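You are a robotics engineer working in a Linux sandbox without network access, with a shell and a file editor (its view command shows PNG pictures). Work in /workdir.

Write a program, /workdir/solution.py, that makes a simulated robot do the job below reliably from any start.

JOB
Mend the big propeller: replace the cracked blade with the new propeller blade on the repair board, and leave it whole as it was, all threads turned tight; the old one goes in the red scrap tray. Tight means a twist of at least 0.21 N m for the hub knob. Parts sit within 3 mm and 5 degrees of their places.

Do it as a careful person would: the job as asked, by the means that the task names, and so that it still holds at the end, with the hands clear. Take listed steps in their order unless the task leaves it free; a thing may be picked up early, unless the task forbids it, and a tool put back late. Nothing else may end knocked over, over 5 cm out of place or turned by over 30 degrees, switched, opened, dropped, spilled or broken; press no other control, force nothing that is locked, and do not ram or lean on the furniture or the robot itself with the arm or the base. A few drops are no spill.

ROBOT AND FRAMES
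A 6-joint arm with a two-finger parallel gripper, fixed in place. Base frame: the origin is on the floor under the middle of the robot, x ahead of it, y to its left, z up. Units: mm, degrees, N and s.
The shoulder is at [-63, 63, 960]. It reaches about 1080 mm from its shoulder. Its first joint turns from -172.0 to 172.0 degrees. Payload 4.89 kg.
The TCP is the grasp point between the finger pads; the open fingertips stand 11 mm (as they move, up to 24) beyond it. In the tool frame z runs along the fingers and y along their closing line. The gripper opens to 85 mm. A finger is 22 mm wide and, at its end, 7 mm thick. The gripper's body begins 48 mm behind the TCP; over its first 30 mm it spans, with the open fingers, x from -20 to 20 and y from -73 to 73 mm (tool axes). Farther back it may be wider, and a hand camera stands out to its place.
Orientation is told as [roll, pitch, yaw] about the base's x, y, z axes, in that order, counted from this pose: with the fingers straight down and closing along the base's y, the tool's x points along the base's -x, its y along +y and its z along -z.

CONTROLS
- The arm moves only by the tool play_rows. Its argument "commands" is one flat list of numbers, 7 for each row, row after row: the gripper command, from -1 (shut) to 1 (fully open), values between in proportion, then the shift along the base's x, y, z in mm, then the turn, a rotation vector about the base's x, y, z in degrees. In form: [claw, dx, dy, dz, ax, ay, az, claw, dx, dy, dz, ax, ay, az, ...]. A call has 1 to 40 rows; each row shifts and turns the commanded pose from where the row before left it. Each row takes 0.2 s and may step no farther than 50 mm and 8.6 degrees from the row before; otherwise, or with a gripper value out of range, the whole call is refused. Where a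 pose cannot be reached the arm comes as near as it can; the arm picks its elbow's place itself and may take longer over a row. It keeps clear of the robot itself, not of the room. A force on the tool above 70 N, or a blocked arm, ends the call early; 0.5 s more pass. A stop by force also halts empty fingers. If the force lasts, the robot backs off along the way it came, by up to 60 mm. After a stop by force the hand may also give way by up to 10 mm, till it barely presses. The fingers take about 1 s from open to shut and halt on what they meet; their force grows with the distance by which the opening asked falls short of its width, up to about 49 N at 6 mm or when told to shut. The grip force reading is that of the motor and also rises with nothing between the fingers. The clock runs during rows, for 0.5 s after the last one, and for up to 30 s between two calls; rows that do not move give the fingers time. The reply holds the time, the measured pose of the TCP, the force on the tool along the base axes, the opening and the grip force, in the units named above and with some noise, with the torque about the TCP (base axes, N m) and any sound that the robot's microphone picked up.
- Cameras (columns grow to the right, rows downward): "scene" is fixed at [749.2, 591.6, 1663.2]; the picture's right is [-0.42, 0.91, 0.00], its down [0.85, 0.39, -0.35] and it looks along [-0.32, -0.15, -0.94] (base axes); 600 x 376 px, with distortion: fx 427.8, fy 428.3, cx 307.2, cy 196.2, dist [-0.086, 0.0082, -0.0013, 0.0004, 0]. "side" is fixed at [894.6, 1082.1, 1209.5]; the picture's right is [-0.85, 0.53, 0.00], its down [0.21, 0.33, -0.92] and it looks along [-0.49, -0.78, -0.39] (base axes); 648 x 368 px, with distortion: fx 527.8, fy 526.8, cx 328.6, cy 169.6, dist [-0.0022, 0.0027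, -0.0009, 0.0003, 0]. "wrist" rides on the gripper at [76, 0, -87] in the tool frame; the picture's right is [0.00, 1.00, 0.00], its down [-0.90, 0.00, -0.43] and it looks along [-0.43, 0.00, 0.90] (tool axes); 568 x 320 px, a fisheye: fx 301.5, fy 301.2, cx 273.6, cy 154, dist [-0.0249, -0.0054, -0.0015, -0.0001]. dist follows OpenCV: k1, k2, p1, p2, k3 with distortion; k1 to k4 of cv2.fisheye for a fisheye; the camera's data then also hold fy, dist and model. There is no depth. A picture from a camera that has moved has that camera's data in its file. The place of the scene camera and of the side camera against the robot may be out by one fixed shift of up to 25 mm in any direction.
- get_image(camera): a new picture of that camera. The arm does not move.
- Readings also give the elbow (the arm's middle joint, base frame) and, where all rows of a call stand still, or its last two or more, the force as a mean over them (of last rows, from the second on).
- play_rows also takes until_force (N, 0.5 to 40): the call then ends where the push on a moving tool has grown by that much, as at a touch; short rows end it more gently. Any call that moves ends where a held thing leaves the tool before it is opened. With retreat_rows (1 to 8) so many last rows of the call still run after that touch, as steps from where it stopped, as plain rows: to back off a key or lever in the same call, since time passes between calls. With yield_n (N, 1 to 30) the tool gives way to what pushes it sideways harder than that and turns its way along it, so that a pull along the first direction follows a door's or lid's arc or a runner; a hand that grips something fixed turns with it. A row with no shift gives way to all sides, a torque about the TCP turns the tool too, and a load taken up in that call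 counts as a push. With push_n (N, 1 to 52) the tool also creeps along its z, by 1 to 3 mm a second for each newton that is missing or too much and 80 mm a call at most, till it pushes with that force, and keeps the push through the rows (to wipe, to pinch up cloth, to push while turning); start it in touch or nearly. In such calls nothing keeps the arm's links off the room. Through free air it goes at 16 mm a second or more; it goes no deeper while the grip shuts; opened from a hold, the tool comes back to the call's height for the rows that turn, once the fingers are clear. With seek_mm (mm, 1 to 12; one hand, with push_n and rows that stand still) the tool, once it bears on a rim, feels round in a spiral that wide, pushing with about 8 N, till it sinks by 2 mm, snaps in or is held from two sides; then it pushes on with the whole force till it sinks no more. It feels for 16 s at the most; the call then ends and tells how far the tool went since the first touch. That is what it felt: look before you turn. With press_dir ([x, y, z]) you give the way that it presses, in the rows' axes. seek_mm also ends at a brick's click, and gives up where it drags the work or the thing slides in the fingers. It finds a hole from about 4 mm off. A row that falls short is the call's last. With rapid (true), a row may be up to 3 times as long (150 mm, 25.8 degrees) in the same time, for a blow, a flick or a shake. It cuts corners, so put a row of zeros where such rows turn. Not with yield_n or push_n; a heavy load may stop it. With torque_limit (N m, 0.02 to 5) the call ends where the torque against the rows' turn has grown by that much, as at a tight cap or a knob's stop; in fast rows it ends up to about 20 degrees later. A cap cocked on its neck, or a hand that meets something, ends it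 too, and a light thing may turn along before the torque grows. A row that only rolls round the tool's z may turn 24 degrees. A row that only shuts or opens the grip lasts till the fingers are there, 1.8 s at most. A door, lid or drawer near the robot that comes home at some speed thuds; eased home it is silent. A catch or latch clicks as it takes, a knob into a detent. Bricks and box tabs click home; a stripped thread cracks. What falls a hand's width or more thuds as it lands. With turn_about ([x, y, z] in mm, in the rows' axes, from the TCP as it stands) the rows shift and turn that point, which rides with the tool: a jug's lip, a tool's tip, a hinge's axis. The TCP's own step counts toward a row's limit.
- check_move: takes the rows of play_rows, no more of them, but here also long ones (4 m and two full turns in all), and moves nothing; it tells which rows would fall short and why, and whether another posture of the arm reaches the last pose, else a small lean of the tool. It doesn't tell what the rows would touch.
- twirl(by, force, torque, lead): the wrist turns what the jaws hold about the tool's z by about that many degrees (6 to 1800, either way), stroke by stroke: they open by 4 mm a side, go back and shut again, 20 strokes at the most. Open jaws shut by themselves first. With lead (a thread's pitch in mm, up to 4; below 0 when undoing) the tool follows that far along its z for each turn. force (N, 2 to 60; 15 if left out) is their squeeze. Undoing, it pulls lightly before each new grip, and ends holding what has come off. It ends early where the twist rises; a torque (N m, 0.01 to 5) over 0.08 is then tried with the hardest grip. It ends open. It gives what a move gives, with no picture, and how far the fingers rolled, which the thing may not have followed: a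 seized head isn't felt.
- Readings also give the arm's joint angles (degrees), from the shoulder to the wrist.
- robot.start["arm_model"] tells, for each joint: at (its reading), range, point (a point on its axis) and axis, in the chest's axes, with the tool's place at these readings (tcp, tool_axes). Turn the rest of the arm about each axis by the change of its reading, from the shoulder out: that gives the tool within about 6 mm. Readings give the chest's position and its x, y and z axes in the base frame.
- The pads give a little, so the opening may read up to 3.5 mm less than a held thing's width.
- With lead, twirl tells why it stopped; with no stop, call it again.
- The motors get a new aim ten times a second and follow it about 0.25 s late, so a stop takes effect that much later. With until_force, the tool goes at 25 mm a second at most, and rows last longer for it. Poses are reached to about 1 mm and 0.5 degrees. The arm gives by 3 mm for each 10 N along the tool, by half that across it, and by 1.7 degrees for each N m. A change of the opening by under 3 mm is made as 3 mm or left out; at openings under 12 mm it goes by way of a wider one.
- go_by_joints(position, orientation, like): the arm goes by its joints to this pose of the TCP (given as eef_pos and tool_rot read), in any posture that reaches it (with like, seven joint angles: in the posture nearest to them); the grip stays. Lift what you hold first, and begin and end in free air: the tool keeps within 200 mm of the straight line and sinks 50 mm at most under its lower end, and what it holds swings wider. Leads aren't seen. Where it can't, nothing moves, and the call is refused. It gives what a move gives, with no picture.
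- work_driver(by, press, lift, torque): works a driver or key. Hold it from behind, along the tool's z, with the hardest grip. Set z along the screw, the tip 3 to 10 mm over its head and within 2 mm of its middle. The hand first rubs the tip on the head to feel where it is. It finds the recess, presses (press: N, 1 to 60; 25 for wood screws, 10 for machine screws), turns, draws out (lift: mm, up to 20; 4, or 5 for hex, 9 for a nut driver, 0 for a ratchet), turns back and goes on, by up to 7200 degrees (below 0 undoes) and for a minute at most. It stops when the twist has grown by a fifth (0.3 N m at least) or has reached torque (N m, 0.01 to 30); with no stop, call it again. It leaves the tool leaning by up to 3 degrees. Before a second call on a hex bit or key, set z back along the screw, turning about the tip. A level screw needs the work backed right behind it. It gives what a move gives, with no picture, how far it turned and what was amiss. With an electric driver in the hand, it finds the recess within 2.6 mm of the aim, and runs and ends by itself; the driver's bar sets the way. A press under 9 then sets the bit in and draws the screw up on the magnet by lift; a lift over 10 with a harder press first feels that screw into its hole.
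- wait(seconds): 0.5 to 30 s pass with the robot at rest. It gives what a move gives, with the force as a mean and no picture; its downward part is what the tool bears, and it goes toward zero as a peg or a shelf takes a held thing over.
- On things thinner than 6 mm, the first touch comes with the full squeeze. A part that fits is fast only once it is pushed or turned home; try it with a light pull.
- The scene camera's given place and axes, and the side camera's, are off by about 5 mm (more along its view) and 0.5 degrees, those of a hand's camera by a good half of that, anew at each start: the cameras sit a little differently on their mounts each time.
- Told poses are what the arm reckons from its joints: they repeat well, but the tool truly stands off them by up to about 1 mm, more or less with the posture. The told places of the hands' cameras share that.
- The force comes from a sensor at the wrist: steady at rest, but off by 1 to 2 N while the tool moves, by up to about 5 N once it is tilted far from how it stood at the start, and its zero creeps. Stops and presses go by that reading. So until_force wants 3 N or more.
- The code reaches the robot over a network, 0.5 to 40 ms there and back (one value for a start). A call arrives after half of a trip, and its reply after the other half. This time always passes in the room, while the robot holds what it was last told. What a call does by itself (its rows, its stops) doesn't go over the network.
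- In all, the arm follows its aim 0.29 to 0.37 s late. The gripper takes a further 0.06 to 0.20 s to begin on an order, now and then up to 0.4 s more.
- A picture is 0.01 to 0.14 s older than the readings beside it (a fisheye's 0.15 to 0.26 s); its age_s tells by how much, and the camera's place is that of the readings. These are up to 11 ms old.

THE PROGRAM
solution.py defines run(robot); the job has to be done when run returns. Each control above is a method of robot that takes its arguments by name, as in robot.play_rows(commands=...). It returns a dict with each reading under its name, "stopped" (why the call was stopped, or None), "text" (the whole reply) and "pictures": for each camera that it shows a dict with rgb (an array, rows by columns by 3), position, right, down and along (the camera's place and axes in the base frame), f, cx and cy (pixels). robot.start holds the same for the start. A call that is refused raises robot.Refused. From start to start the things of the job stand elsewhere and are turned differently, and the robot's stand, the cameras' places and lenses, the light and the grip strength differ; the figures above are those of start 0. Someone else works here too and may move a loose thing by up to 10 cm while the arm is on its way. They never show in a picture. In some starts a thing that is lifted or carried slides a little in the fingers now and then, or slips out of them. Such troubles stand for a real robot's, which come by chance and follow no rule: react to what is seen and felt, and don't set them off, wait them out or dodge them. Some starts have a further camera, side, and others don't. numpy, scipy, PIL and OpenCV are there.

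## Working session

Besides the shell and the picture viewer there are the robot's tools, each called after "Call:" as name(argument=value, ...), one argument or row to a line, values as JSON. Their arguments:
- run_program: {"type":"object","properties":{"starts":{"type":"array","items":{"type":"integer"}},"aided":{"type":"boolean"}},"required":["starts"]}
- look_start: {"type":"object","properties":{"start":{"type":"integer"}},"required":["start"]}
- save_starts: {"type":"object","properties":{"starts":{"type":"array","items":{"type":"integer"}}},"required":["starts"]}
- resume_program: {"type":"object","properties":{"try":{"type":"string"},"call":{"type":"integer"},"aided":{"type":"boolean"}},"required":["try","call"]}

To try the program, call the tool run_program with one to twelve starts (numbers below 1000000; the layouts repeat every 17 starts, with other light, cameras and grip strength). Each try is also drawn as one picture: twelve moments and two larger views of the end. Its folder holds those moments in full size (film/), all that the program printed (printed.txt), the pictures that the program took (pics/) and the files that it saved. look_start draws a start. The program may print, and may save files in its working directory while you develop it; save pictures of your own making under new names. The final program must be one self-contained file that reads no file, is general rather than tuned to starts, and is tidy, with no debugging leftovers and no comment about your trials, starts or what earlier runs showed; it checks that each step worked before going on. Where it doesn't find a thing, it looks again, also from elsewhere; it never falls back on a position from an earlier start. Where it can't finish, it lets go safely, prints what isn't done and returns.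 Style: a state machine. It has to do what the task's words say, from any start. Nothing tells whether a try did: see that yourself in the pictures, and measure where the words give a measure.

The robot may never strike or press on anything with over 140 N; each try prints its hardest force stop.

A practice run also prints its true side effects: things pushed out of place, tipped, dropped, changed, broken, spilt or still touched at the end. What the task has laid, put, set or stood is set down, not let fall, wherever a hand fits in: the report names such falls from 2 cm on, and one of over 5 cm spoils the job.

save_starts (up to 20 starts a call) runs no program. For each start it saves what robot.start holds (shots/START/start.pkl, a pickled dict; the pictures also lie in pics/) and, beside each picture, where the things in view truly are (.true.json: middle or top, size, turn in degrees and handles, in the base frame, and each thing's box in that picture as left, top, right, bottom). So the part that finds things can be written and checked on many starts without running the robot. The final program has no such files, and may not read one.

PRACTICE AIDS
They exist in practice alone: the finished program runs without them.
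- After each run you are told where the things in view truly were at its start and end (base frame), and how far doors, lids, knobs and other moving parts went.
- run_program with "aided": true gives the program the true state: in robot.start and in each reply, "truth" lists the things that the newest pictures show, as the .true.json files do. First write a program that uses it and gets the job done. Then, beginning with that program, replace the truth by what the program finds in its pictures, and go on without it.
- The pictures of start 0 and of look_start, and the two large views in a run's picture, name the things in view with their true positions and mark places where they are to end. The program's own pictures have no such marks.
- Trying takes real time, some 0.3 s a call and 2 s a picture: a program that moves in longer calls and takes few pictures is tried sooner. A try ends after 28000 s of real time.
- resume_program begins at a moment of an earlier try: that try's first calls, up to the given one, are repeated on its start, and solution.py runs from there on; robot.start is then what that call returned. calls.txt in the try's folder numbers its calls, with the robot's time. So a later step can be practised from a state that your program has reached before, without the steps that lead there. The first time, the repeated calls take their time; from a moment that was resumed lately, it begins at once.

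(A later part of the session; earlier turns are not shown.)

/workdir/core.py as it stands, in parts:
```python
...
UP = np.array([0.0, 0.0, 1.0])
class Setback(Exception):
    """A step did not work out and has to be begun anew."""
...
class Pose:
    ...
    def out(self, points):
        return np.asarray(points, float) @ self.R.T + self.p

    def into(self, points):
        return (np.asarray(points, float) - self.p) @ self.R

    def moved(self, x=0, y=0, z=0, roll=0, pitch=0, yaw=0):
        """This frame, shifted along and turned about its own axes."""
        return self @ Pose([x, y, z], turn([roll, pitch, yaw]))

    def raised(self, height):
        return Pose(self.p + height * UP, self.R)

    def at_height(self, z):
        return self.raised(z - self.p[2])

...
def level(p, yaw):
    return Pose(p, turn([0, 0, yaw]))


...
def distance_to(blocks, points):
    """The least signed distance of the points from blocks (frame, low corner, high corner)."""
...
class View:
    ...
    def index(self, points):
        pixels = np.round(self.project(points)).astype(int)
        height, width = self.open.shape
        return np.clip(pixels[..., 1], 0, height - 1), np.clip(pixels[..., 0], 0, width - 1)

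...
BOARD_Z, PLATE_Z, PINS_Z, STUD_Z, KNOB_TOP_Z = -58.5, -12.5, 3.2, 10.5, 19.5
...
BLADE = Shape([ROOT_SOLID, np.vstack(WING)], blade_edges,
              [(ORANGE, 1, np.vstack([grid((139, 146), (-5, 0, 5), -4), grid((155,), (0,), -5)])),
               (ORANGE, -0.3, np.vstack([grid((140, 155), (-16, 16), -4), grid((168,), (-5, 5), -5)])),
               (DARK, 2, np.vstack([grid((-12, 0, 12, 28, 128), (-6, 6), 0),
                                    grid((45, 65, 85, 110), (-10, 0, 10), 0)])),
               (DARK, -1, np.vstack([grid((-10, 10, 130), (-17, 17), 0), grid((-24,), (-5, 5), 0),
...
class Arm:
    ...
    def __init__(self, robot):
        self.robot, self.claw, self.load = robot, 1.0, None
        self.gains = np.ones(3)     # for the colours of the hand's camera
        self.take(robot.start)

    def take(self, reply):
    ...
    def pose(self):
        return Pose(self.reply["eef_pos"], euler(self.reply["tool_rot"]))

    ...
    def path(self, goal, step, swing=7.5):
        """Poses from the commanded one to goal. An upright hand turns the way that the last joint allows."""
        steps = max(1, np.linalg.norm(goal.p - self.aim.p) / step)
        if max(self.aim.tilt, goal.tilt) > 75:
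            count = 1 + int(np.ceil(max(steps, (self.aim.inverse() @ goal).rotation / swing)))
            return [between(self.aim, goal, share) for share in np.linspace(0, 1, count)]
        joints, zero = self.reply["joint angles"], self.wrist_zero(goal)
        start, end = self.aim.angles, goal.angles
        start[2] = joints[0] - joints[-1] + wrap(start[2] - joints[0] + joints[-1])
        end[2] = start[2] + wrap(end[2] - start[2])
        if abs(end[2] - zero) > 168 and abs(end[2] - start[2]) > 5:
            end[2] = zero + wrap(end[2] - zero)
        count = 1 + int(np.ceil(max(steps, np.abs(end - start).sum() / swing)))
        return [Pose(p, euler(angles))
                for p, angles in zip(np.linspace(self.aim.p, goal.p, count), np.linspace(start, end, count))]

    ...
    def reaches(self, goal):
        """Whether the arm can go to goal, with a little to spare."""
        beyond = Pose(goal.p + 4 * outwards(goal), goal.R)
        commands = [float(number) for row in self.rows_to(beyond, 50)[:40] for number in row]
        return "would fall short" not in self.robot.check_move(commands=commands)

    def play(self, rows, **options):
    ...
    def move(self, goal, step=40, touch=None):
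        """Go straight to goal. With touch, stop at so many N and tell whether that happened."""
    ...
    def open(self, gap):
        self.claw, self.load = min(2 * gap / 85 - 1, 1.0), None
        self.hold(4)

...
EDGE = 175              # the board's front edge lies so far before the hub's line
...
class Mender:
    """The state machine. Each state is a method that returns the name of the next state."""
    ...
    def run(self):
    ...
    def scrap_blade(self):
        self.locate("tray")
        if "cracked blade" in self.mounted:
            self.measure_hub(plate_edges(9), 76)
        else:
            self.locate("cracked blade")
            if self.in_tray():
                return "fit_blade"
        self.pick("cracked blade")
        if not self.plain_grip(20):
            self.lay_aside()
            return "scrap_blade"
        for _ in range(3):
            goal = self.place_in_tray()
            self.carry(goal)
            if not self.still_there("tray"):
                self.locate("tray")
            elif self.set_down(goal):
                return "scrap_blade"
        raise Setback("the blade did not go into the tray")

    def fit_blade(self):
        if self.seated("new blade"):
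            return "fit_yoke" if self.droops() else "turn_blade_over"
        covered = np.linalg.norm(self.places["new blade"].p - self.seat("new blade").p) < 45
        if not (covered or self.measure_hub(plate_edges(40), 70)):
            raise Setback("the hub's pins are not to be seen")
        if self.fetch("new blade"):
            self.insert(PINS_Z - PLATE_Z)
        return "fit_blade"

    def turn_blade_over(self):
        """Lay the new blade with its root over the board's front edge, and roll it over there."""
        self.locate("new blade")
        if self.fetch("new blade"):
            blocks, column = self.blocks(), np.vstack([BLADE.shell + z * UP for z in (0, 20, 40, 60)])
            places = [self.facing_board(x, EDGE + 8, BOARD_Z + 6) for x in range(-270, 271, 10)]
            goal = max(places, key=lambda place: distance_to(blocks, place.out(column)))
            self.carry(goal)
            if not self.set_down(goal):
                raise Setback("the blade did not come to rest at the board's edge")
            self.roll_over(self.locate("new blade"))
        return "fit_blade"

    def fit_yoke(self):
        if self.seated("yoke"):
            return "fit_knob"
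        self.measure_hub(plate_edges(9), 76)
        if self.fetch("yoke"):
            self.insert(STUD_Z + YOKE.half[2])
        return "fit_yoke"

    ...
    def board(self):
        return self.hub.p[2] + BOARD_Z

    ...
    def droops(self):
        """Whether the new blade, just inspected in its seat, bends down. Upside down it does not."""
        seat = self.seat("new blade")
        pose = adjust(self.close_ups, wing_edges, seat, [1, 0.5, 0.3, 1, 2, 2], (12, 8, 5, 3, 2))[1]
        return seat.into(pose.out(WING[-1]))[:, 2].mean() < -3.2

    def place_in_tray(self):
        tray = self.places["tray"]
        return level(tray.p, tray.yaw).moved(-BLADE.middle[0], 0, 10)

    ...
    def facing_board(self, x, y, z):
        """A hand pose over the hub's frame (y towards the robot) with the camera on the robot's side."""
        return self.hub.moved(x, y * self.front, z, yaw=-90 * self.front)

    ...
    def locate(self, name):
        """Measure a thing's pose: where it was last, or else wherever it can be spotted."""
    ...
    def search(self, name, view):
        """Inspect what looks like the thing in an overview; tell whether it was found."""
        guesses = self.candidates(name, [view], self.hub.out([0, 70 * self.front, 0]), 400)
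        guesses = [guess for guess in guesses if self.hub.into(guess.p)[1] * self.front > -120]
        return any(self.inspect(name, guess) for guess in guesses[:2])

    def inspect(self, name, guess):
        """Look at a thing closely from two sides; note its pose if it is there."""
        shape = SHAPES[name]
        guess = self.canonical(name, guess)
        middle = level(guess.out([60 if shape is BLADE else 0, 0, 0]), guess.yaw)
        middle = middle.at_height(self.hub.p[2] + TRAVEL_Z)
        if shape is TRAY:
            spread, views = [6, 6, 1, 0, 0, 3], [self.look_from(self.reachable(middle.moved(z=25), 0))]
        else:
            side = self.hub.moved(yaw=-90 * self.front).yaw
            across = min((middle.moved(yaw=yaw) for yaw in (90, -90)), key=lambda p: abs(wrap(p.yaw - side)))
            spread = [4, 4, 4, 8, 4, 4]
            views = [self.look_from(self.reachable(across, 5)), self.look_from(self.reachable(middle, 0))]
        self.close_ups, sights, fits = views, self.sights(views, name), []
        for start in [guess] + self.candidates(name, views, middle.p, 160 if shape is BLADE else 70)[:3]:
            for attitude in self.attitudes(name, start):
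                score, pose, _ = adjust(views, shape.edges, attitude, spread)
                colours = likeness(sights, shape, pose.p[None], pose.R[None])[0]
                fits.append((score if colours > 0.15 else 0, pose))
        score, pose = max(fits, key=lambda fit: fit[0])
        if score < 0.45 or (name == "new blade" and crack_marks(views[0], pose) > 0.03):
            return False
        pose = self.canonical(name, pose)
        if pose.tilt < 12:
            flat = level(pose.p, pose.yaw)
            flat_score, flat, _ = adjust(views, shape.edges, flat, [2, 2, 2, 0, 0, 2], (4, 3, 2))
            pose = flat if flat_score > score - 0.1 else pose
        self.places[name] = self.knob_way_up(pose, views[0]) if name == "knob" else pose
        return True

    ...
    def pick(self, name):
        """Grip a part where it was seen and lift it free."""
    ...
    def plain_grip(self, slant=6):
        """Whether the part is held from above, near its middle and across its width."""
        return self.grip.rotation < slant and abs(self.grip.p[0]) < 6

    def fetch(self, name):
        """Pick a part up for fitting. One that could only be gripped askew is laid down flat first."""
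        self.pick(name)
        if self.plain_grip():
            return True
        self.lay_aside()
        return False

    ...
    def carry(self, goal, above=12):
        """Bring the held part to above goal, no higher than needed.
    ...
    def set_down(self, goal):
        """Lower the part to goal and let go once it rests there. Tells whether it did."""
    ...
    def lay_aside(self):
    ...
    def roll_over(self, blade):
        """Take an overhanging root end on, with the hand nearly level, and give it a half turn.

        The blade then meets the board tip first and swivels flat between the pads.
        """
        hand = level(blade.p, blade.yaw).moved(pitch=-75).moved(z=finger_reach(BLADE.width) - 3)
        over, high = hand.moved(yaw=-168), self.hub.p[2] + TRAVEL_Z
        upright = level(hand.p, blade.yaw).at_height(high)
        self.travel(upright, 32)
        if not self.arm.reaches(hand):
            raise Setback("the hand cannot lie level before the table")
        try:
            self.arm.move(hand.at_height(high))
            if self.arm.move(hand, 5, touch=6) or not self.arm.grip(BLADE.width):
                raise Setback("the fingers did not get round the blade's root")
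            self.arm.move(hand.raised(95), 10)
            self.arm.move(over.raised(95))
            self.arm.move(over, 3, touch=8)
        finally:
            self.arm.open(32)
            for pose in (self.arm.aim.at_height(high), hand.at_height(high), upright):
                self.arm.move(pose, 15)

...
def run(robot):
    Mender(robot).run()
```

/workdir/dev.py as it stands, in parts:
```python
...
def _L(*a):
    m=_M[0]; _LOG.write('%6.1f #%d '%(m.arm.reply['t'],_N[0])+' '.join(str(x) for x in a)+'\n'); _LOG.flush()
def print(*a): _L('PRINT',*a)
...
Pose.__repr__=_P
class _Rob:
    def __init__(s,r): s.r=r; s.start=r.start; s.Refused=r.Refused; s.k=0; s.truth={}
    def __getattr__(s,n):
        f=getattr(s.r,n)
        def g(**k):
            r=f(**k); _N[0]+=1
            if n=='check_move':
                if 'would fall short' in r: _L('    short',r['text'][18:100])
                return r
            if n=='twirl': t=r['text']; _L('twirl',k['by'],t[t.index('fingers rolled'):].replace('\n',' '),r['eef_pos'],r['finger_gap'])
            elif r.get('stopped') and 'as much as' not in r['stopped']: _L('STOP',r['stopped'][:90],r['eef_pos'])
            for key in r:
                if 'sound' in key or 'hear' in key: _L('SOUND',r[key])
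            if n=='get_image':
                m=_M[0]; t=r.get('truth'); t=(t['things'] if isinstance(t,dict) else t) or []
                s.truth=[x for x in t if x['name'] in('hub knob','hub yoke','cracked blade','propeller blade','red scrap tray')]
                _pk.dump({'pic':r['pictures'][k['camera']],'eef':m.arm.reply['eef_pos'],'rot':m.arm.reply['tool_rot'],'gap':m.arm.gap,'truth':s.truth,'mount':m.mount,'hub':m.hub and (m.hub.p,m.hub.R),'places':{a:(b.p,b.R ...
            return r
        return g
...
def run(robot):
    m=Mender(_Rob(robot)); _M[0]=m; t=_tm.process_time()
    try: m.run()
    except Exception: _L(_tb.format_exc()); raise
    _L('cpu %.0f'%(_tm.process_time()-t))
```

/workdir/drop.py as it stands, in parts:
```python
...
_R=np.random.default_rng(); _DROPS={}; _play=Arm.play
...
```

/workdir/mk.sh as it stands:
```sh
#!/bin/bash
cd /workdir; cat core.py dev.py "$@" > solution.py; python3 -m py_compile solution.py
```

```bash
cd /workdir && python3 - <<'EOF'
import glob
best=[]
for f in glob.glob('runs/0[234]*/log.txt'):
    if '044_start1720' in f: continue
    n=m=0
    for l in open(f):
        n=n+1 if '    short' in l else 0; m=max(m,n)
    best.append((m,f[5:-8]))
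print(sorted(best)[-5:])
s=open('core.py').read()
def rep(a,b):
    global s
    assert s.count(a)==1,(s.count(a),a); s=s.replace(a,b)
rep("goal.tilt) > 75:","goal.tilt) > 70:")
rep('''        self.gains = np.ones(3)     # for the colours of the hand's camera
''','''        self.gains = np.ones(3)     # for the colours of the hand's camera
        self.shortfalls = 0         # how many goals on end were out of reach
''')
rep('''        """Whether the arm can go to goal, with a little to spare."""
''','''        """Whether the arm can go to goal, with a little to spare. A long search in vain is broken off."""
''')
rep('''        return "would fall short" not in self.robot.check_move(commands=commands)
''','''        short = "would fall short" in self.robot.check_move(commands=commands)
        self.shortfalls = self.shortfalls + 1 if short else 0
        if self.shortfalls > 150:
            self.shortfalls = 0
            raise Setback("the arm does not reach there")
        return not short
''')
rep('''        guesses = [guess for guess in guesses if self.hub.into(guess.p)[1] * self.front > -120]
        return any(self.inspect(name, guess) for guess in guesses[:2])
''','''        return any(self.inspect(name, guess) for guess in list(filter(self.in_work_area, guesses))[:2])
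''')
rep("fits.append((score if colours > 0.15 else 0, pose))","fits.append((score if colours > 0.15 and self.in_work_area(pose) else 0, pose))")
rep('''    def place_in_tray(self):''','''    def in_work_area(self, pose):
        """Whether the pose is on or by the board. What lies farther off belongs to other work."""
        x, y, z = self.hub.into(pose.p)
        return abs(x) < 400 and -120 < y * self.front < EDGE + 50 and z > BOARD_Z - 25

    def place_in_tray(self):''')
rep('''            return "fit_yoke" if self.droops() else "turn_blade_over"
''','''            return "fit_yoke" if self.droops() else "turn_blade_over"
        if self.places["new blade"].tilt > 120:
            return "turn_blade_over"
''')
a=s.index('        self.locate("new blade")\n        if self.fetch("new blade"):\n            blocks'); b=s.index('    def fit_yoke(self):')
s=s[:a]+'''        self.locate("new blade")
        if self.fetch("new blade", 20):
            blocks, column = self.blocks(), np.vstack([BLADE.shell + z * UP for z in (0, 20, 40, 60)])
            places = [self.facing_board(x, EDGE + 8, BOARD_Z + 6) for x in range(-270, 271, 10)]
            goal = max(places, key=lambda place: distance_to(blocks, place.out(column)))
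            self.carry(goal)
            if not self.set_down(goal):
                raise Setback("the blade did not come to rest at the board's edge")
            self.roll_over(self.locate("new blade"))
        return "fit_blade"

'''+s[b:]
rep('''    def fetch(self, name):
        """Pick a part up for fitting. One that could only be gripped askew is laid down flat first."""
        self.pick(name)
        if self.plain_grip():
''','''    def fetch(self, name, slant=6):
        """Pick a part up for use. One that could only be gripped askew is laid down flat first."""
        self.pick(name)
        if self.plain_grip(slant):
''')
rep('''        self.pick("cracked blade")
        if not self.plain_grip(20):
            self.lay_aside()
            return "scrap_blade"
''','''        if not self.fetch("cracked blade", 20):
            return "scrap_blade"
''')
rep("moved(pitch=-75)","moved(pitch=-77)")
rep('''            self.arm.move(hand.raised(95), 10)
            self.arm.move(over.raised(95))
            self.arm.move(over, 3, touch=8)
''','''            for goal in (over, hand):
                self.arm.move(self.arm.aim.at_height(hand.p[2] + 88), 10)
                self.arm.move(goal.raised(88))
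                self.arm.move(goal, 3, touch=8)
                if self.arm.pose.p[2] < goal.p[2] + 12:
                    break
''')
rep('''        The blade then meets the board tip first and swivels flat between the pads.
''','''        The blade then meets the board tip first and swivels flat between the pads. If it does not
        come down, it is put back as it lay.
''')
open('core.py','w').write(s)
d=open('dev.py').read()
if '_CAP' not in d:
    d=d.replace("r=f(**k); _N[0]+=1\n","if _N[0]>_CAP or _tm.time()-_T0>_WALL: raise _Cap()\n            r=f(**k); _N[0]+=1\n")
    d=d.replace("class _Rob:","_CAP=900; _T0=_tm.time(); _WALL=1e9\nclass _Cap(BaseException): pass\nclass _Rob:")
    d=d.replace("    try: m.run()\n","    try: m.run()\n    except _Cap: _L('PRINT CAP')\n")
    open('dev.py','w').write(d)
EOF
awk 'length>110' core.py; cat > flip2.py <<'EOF'


# ================= practice: turn the new blade upside down on purpose, mounted or lying, then go on as usual
DROP_PARTS=(); _CAP=750
_MODE=[_R.random()<0.5]; _dr=Mender.droops; _FORCE=[True]
def _droops(s):
    r=_dr(s)
    if r and _FORCE[0]: _FORCE[0]=False; _L('PRINT FORCED FLIP'); return False
    return r
Mender.droops=_droops
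if _MODE[0]:   # hide the flipped fit once, so that the blade is mounted upside down
    _fb=Mender.fit_blade; _loc=Mender.locate
    def _locate(s,n):
        p=_loc(s,n)
        if n=='new blade' and p.tilt>120 and s.visits['turn_blade_over']==1 and s.hub.into(p.p)[2]<-30: p=s.places[n]=level(p.p,p.yaw); _L('PRINT HIDDEN')
        return p
    Mender.locate=_locate
    _st=Mender.still_there
    Mender.still_there=lambda s,n: True if n=='new blade' and s.visits['turn_blade_over']==1 and s.visits['fit_blade']>2 else _st(s,n)
def _fy(s): _L('SHORT END'); return 'done'
Mender.fit_yoke=_fy
EOF
./mk.sh drop.py flip2.py; grep -n "_CAP\|_Cap" solution.py | head
```

```text
[(2, '038_start63'), (3, '027_start78'), (14, '044_start1714'), (16, '025_start37'), (16, '038_start71')]
1606:_CAP=900; _T0=_tm.time(); _WALL=1e9
1607:class _Cap(BaseException): pass
1613:            if _N[0]>_CAP or _tm.time()-_T0>_WALL: raise _Cap()
1670:    except _Cap: _L('PRINT CAP')
1706:DROP_PARTS=(); _CAP=750
```

Call:
run_program(
  starts=[1713,1714,1718,1720,1721,1717],
  aided=true,
)

```text
start 1713: the program ran to its end; ended at 720 s after 421 calls; force stops 0; side effects: none; picture: runs/045_start1713/film.png
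truly, at the start (base frame, mm): propeller blade middle [599.0, 567.0, 812.0], turned 135.0 degrees; propeller blade middle [461.0, 536.0, 778.0], turned -45.0 degrees; hub yoke middle [668.0, 499.0, 820.0], turned -45.0 degrees; hub knob middle [668.0, 499.0, 832.0], turned -45.0 degrees; cracked blade middle [737.0, 430.0, 812.0], turned -45.0 degrees; scrap top [711.0, 286.0, 766.0], turned -45.0 degrees; red scrap tray middle [711.0, 286.0, 775.0], turned -45.0 degrees
truly, at the end (base frame, mm): propeller blade middle [600.0, 568.0, 812.0], turned 135.0 degrees; propeller blade middle [737.0, 430.0, 812.0], turned -45.0 degrees; hub yoke middle [548.0, 421.0, 766.0], turned -45.0 degrees; hub knob middle [597.0, 372.0, 769.0], turned 135.0 degrees; cracked blade middle [711.0, 285.0, 772.0], turned -45.0 degrees; scrap top [711.0, 286.0, 766.0], turned -45.0 degrees; propeller stand middle [668.0, 499.0, 797.0], turned -45.0 degrees; repair board middle [626.0, 456.0, 767.0], turned -45.0 degrees; red scrap tray middle [711.0, 286.0, 775.0], turned -45.0 degrees; aisle side small motor middle [751.0, 672.0, 857.0], turned to 0.0 degrees (shut 0.0, open 360.0); aisle side propeller middle [736.0, 679.0, 870.0], turned -45.0 degrees; outer propeller middle [948.0, 604.0, 870.0], turned -45.0 degrees; outer small motor middle [948.0, 620.0, 857.0], turned to -0.0 degrees (shut 0.0, open 360.0); flight pack middle [984.0, 303.0, 768.0], turned -52.0 degrees; battery strap middle [878.0, 760.0, 901.0], turned to -0.0 degrees (shut 0.0, open 150.0); cream flight battery middle [830.0, 773.0, 881.0], turned -45.0 degrees
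truly, parts that move: aisle side small motor turns from 0 (shut) to 360 (open) degrees: 0 at the start, 0 to 0 on the way, 0 at the end; outer small motor turns from 0 (shut) to 360 (open) degrees: -0 at the start, -0 to -0 on the way, -0 at the end; battery strap turns from 0 (shut) to 150 (open) degrees: -0 at the start, -0 to -0 on the way, -0 at the end; receiver search button slides from 0 (shut) to 1 (open) mm: -0 at the start, -0 to -0 on the way, -0 at the end; receiver band button slides from 0 (shut) to 1 (open) mm: -0 at the start, -0 to -0 on the way, -0 at the end; receiver channel button slides from 0 (shut) to 1 (open) mm: -0 at the start, -0 to -0 on the way, -0 at the end; inner whip aerial turns from 0 (shut) to 75 (open) degrees: -0 at the start, -0 to -0 on the way, -0 at the end; phone power button slides from 0 (shut) to 1 (open) mm: -0 at the start, -0 to -0 on the way, -0 at the end

start 1714: the program ran to its end; ended at 697 s after 391 calls; force stops 0; side effects: none; picture: runs/045_start1714/film.png
truly, at the start (base frame, mm): propeller blade middle [634.0, 674.0, 812.0], turned 135.0 degrees; propeller blade middle [496.0, 642.0, 778.0], turned -45.0 degrees; hub yoke middle [703.0, 605.0, 820.0], turned -45.0 degrees; hub knob middle [703.0, 605.0, 832.0], turned -45.0 degrees; cracked blade middle [772.0, 536.0, 812.0], turned -45.0 degrees; scrap top [746.0, 393.0, 766.0], turned -45.0 degrees; red scrap tray middle [746.0, 393.0, 775.0], turned -45.0 degrees
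truly, at the end (base frame, mm): propeller blade middle [635.0, 674.0, 812.0], turned 134.0 degrees; propeller blade middle [771.0, 536.0, 812.0], turned -46.0 degrees; hub yoke middle [583.0, 526.0, 766.0], turned -45.0 degrees; hub knob middle [632.0, 479.0, 769.0], turned 135.0 degrees; cracked blade middle [746.0, 391.0, 772.0], turned -45.0 degrees; scrap top [746.0, 393.0, 766.0], turned -45.0 degrees; propeller stand middle [703.0, 605.0, 797.0], turned -45.0 degrees; repair board middle [661.0, 562.0, 767.0], turned -45.0 degrees; red scrap tray middle [746.0, 393.0, 775.0], turned -45.0 degrees; lock nut middle [786.0, 779.0, 877.0], turned -45.0 degrees; aisle side small motor middle [786.0, 779.0, 857.0], turned to 0.0 degrees (shut 0.0, open 360.0); aisle side propeller middle [771.0, 786.0, 870.0], turned -45.0 degrees; lock nut middle [983.0, 726.0, 877.0], turned -45.0 degrees; outer propeller middle [983.0, 710.0, 870.0], turned -45.0 degrees; outer small motor middle [983.0, 726.0, 857.0], turned to -0.0 degrees (shut 0.0, open 360.0); flight pack middle [1019.0, 409.0, 768.0], turned -52.0 degrees
truly, parts that move: aisle side small motor turns from 0 (shut) to 360 (open) degrees: 0 at the start, 0 to 0 on the way, 0 at the end; outer small motor turns from 0 (shut) to 360 (open) degrees: -0 at the start, -0 to -0 on the way, -0 at the end; battery strap turns from 0 (shut) to 150 (open) degrees: -0 at the start, -0 to -0 on the way, -0 at the end; receiver power button slides from 0 (shut) to 1 (open) mm: -0 at the start, -0 to -0 on the way, -0 at the end; receiver search button slides from 0 (shut) to 1 (open) mm: -0 at the start, -0 to -0 on the way, -0 at the end; receiver band button slides from 0 (shut) to 1 (open) mm: -0 at the start, -0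 to -0 on the way, -0 at the end; phone power button slides from 0 (shut) to 1 (open) mm: -0 at the start, -0 to -0 on the way, -0 at the end; aisle side heavy motor turns from 0 (shut) to 360 (open) degrees: 0 at the start, 0 to 0 on the way, 0 at the end

start 1718: the program ran to its end; ended at 680 s after 367 calls; force stops 0; side effects: none; picture: runs/045_start1718/film.png
truly, at the start (base frame, mm): propeller blade middle [670.0, 567.0, 812.0], turned 135.0 degrees; propeller blade middle [532.0, 536.0, 778.0], turned -45.0 degrees; hub yoke middle [739.0, 499.0, 820.0], turned -45.0 degrees; hub knob middle [739.0, 499.0, 832.0], turned -45.0 degrees; cracked blade middle [808.0, 430.0, 812.0], turned -45.0 degrees; scrap top [781.0, 286.0, 766.0], turned -45.0 degrees
truly, at the end (base frame, mm): propeller blade middle [670.0, 568.0, 812.0], turned 134.0 degrees; propeller blade middle [807.0, 430.0, 812.0], turned -45.0 degrees; hub yoke middle [618.0, 421.0, 766.0], turned -45.0 degrees; hub knob middle [669.0, 371.0, 769.0], turned 135.0 degrees; cracked blade middle [783.0, 285.0, 772.0], turned -45.0 degrees; scrap top [781.0, 286.0, 766.0], turned -45.0 degrees; propeller stand middle [739.0, 499.0, 797.0], turned -45.0 degrees; repair board middle [696.0, 456.0, 767.0], turned -45.0 degrees; red scrap tray middle [781.0, 286.0, 775.0], turned -45.0 degrees; lock nut middle [822.0, 672.0, 877.0], turned -45.0 degrees; aisle side small motor middle [822.0, 672.0, 857.0], turned to 0.0 degrees (shut 0.0, open 360.0); aisle side propeller middle [806.0, 679.0, 870.0], turned -45.0 degrees; lock nut middle [1019.0, 620.0, 877.0], turned -45.0 degrees; outer propeller middle [1019.0, 604.0, 870.0], turned -45.0 degrees; outer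 small motor middle [1019.0, 620.0, 857.0], turned to -0.0 degrees (shut 0.0, open 360.0); flight pack middle [1055.0, 303.0, 768.0], turned -52.0 degrees
truly, parts that move: aisle side small motor turns from 0 (shut) to 360 (open) degrees: 0 at the start, 0 to 0 on the way, 0 at the end; outer small motor turns from 0 (shut) to 360 (open) degrees: -0 at the start, -0 to -0 on the way, -0 at the end; battery strap turns from 0 (shut) to 150 (open) degrees: -0 at the start, -0 to -0 on the way, -0 at the end; phone stand turns from 0 (shut) to 44 (open) degrees: 44 at the start, 44 to 44 on the way, 44 at the end; receiver power button slides from 0 (shut) to 1 (open) mm: -0 at the start, -0 to -0 on the way, -0 at the end; receiver search button slides from 0 (shut) to 1 (open) mm: -0 at the start, -0 to -0 on the way, -0 at the end; phone power button slides from 0 (shut) to 1 (open) mm: -0 at the start, -0 to -0 on the way, -0 at the end; aisle side heavy motor turns from 0 (shut) to 360 (open) degrees: 0 at the start, 0 to 0 on the way, 0 at the end

start 1720: the program ran to its end; ended at 813 s after 470 calls; force stops 0; side effects: none; picture: runs/045_start1720/film.png
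truly, at the start (base frame, mm): propeller blade middle [705.0, 603.0, 812.0], turned 135.0 degrees; propeller blade middle [567.0, 571.0, 778.0], turned -45.0 degrees; hub yoke middle [774.0, 534.0, 820.0], turned -45.0 degrees; hub knob middle [774.0, 534.0, 832.0], turned -45.0 degrees; cracked blade middle [843.0, 465.0, 812.0], turned -45.0 degrees; scrap top [817.0, 322.0, 766.0], turned -45.0 degrees
truly, at the end (base frame, mm): propeller blade middle [706.0, 603.0, 812.0], turned 134.0 degrees; propeller blade middle [843.0, 465.0, 812.0], turned -45.0 degrees; hub yoke middle [654.0, 456.0, 766.0], turned 135.0 degrees; hub knob middle [704.0, 407.0, 769.0], turned 135.0 degrees; cracked blade middle [818.0, 320.0, 772.0], turned -45.0 degrees; scrap top [817.0, 322.0, 766.0], turned -45.0 degrees; propeller stand middle [774.0, 534.0, 797.0], turned -45.0 degrees; repair board middle [732.0, 491.0, 767.0], turned -45.0 degrees; red scrap tray middle [817.0, 322.0, 775.0], turned -45.0 degrees; aisle side small motor middle [857.0, 708.0, 857.0], turned to 0.0 degrees (shut 0.0, open 360.0); aisle side propeller middle [842.0, 715.0, 870.0], turned -45.0 degrees; lock nut middle [1054.0, 655.0, 877.0], turned -45.0 degrees; outer propeller middle [1054.0, 639.0, 870.0], turned -45.0 degrees; outer small motor middle [1054.0, 655.0, 857.0], turned to -0.0 degrees (shut 0.0, open 360.0); flight pack middle [1090.0, 338.0, 768.0], turned -52.0 degrees; battery strap middle [984.0, 796.0, 901.0], turned to -0.0 degrees (shut 0.0, open 150.0)
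truly, parts that move: aisle side small motor turns from 0 (shut) to 360 (open) degrees: 0 at the start, 0 to 0 on the way, 0 at the end; outer small motor turns from 0 (shut) to 360 (open) degrees: -0 at the start, -0 to -0 on the way, -0 at the end; battery strap turns from 0 (shut) to 150 (open) degrees: -0 at the start, -0 to -0 on the way, -0 at the end; phone stand turns from 0 (shut) to 44 (open) degrees: 44 at the start, 44 to 44 on the way, 44 at the end; receiver power button slides from 0 (shut) to 1 (open) mm: -0 at the start, -0 to -0 on the way, -0 at the end; receiver search button slides from 0 (shut) to 1 (open) mm: -0 at the start, -0 to -0 on the way, -0 at the end; phone power button slides from 0 (shut) to 1 (open) mm: -0 at the start, -0 to -0 on the way, -0 at the end; aisle side heavy motor turns from 0 (shut) to 360 (open) degrees: 0 at the start, 0 to 0 on the way, 0 at the end

start 1721: the program ran to its end; ended at 693 s after 399 calls; force stops 0; side effects: none; picture: runs/045_start1721/film.png
truly, at the start (base frame, mm): propeller blade middle [635.0, 532.0, 812.0], turned 135.0 degrees; propeller blade middle [497.0, 500.0, 778.0], turned -45.0 degrees; hub yoke middle [704.0, 463.0, 820.0], turned -45.0 degrees; hub knob middle [704.0, 463.0, 832.0], turned -45.0 degrees; cracked blade middle [773.0, 394.0, 812.0], turned -45.0 degrees; scrap top [746.0, 251.0, 766.0], turned -45.0 degrees; red scrap tray middle [746.0, 251.0, 775.0], turned -45.0 degrees; repair board middle [661.0, 421.0, 767.0], turned -45.0 degrees
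truly, at the end (base frame, mm): propeller blade middle [635.0, 532.0, 812.0], turned 135.0 degrees; propeller blade middle [772.0, 394.0, 812.0], turned -45.0 degrees; hub yoke middle [618.0, 420.0, 766.0], turned -45.0 degrees; hub knob middle [638.0, 355.0, 769.0], turned -166.0 degrees; cracked blade middle [747.0, 248.0, 772.0], turned -45.0 degrees; scrap top [746.0, 251.0, 766.0], turned -45.0 degrees; propeller stand middle [703.0, 463.0, 797.0], turned -45.0 degrees; repair board middle [661.0, 421.0, 767.0], turned -45.0 degrees; red scrap tray middle [746.0, 251.0, 775.0], turned -45.0 degrees; aisle side small motor middle [787.0, 637.0, 857.0], turned to 0.0 degrees (shut 0.0, open 360.0); aisle side propeller middle [771.0, 644.0, 870.0], turned -45.0 degrees; lock nut middle [984.0, 584.0, 877.0], turned -45.0 degrees; outer propeller middle [983.0, 569.0, 870.0], turned -45.0 degrees; outer small motor middle [984.0, 584.0, 857.0], turned to -0.0 degrees (shut 0.0, open 360.0); flight pack middle [1020.0, 267.0, 768.0], turned -52.0 degrees; battery strap middle [914.0, 725.0, 901.0], turned to -0.0 degrees (shut 0.0, open 150.0)
truly, parts that move: aisle side small motor turns from 0 (shut) to 360 (open) degrees: 0 at the start, 0 to 0 on the way, 0 at the end; outer small motor turns from 0 (shut) to 360 (open) degrees: -0 at the start, -0 to -0 on the way, -0 at the end; battery strap turns from 0 (shut) to 150 (open) degrees: -0 at the start, -0 to -0 on the way, -0 at the end; phone stand turns from 0 (shut) to 44 (open) degrees: 44 at the start, 44 to 44 on the way, 44 at the end; receiver power button slides from 0 (shut) to 1 (open) mm: -0 at the start, -0 to -0 on the way, -0 at the end; receiver search button slides from 0 (shut) to 1 (open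) mm: -0 at the start, -0 to -0 on the way, -0 at the end; phone power button slides from 0 (shut) to 1 (open) mm: -0 at the start, -0 to -0 on the way, -0 at the end; aisle side heavy motor turns from 0 (shut) to 360 (open) degrees: 0 at the start, 0 to 0 on the way, 0 at the end

start 1717: the program ran to its end; ended at 738 s after 405 calls; force stops 0; side effects: none; picture: runs/045_start1717/film.png
truly, at the start (base frame, mm): propeller blade middle [564.0, 674.0, 812.0], turned 135.0 degrees; propeller blade middle [426.0, 642.0, 778.0], turned -45.0 degrees; hub yoke middle [633.0, 605.0, 820.0], turned -45.0 degrees; hub knob middle [633.0, 605.0, 832.0], turned -45.0 degrees; cracked blade middle [702.0, 536.0, 812.0], turned -45.0 degrees; scrap top [675.0, 392.0, 766.0], turned -45.0 degrees
truly, at the end (base frame, mm): propeller blade middle [564.0, 674.0, 812.0], turned 134.0 degrees; propeller blade middle [701.0, 536.0, 812.0], turned -45.0 degrees; hub yoke middle [513.0, 526.0, 766.0], turned -45.0 degrees; hub knob middle [562.0, 476.0, 769.0], turned 135.0 degrees; cracked blade middle [676.0, 391.0, 772.0], turned -45.0 degrees; scrap top [675.0, 392.0, 766.0], turned -45.0 degrees; propeller stand middle [633.0, 604.0, 797.0], turned -45.0 degrees; repair board middle [590.0, 562.0, 767.0], turned -45.0 degrees; red scrap tray middle [675.0, 392.0, 775.0], turned -45.0 degrees; aisle side small motor middle [716.0, 778.0, 857.0], turned to 0.0 degrees (shut 0.0, open 360.0); aisle side propeller middle [700.0, 785.0, 870.0], turned -45.0 degrees; lock nut middle [913.0, 726.0, 877.0], turned -45.0 degrees; outer propeller middle [913.0, 710.0, 870.0], turned -45.0 degrees; outer small motor middle [913.0, 726.0, 857.0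], turned to -0.0 degrees (shut 0.0, open 360.0); flight pack middle [949.0, 409.0, 768.0], turned -52.0 degrees; battery strap middle [843.0, 866.0, 901.0], turned to -0.0 degrees (shut 0.0, open 150.0)
truly, parts that move: aisle side small motor turns from 0 (shut) to 360 (open) degrees: 0 at the start, 0 to 0 on the way, 0 at the end; outer small motor turns from 0 (shut) to 360 (open) degrees: -0 at the start, -0 to -0 on the way, -0 at the end; battery strap turns from 0 (shut) to 150 (open) degrees: -0 at the start, -0 to -0 on the way, -0 at the end; receiver channel button slides from 0 (shut) to 1 (open) mm: -0 at the start, -0 to -0 on the way, -0 at the end; receiver record button slides from 0 (shut) to 1 (open) mm: -0 at the start, -0 to -0 on the way, -0 at the end; inner whip aerial turns from 0 (shut) to 75 (open) degrees: -0 at the start, -0 to -0 on the way, -0 at the end; phone power button slides from 0 (shut) to 1 (open) mm: -0 at the start, -0 to -0 on the way, -0 at the end; aisle side heavy motor turns from 0 (shut) to 360 (open) degrees: 0 at the start, 0 to 0 on the way, 0 at the end
```

```bash
cd /workdir && cp core_v7.py solution.py; cat > fl.sh <<'EOF'
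for d in runs/$1_*; do echo "$d: $(grep -h 'DROP\|PRINT\|droops\|SHORT\|Trace\|== turn\|inspect new blade\|SOUND' $d/log.txt | awk '/DROP|droops/{f=1} f' | sed 's/^ *[0-9.]* //; s/inspect new blade True.*tilt/t/; s/inspect new blade False.*/MISS/; s/PRINT //; s/fit_blade: dropped//; s/DROP new blade at.*/DROP/; s/there was no room for the fingers round the new blade/noroom/; s/\[0[^]]*\]//; s/#[0-9]* *//; s/== turn_blade_over/TURN/' | tr '\n' ';' | tr -s ' ;' | cut -c1-500)"; done
EOF
bash fl.sh 045
```

```text
runs/045_start1713: droops True -5.8;FORCED FLIP;TURN;t 0;t 0;turn_blade_over: the part slipped out of the fingers;TURN;t 0;t 0;t 167;TURN;t 167;t 167;t 0;t 0;droops True -6.1;SHORT END;
runs/045_start1714: droops True -7.3;FORCED FLIP;TURN;t 0;t 0;t 167;TURN;t 167;t 167;t 0;t 0;droops True -7.0;SHORT END;
runs/045_start1717: droops True -6.5;FORCED FLIP;TURN;t 0;t 0;t 167;HIDDEN;t 179;droops False -0.7;TURN;t 179;t 167;t 0;t 0;droops True -6.4;SHORT END;
runs/045_start1718: droops True -5.7;FORCED FLIP;TURN;t 0;t 0;t 167;TURN;t 167;t 167;t 0;t 0;droops True -5.8;SHORT END;
runs/045_start1720: droops True -5.7;FORCED FLIP;TURN;t 0;t 0;t 167;HIDDEN;t 179;droops False -0.5;TURN;t 179;t 167;t 0;t 0;droops True -5.6;SHORT END;
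runs/045_start1721: droops True -6.7;FORCED FLIP;TURN;t 0;t 0;t 167;TURN;t 167;t 167;t 0;t 0;droops True -6.6;SHORT END;
```

```bash
cd /workdir && cp core.py core_v8.py && cp core.py solution.py && wc -l solution.py && ls
```

```text
1594 solution.py
__pycache__
core.py
core_v2.py
core_v3.py
core_v4.py
core_v5.py
core_v6.py
core_v7.py
core_v8.py
dev.py
drop.py
end.py
exp.py
fl.sh
flip0.py
flip1.py
flip2.py
geo.py
lg.sh
lib.py
meas.py
meas2.py
mk.sh
mkres.py
mont.py
pics
rep.py
res.py
rp.sh
runs
shots
show.py
skew.py
solution.py
start0
stop.py
t1.py
t10.py
t11.py
t12.py
t13.py
t14.py
t2.py
t3.py
t4.py
t5.py
t6.py
t7.py
t8.py
t9.py
v
vis.py
```

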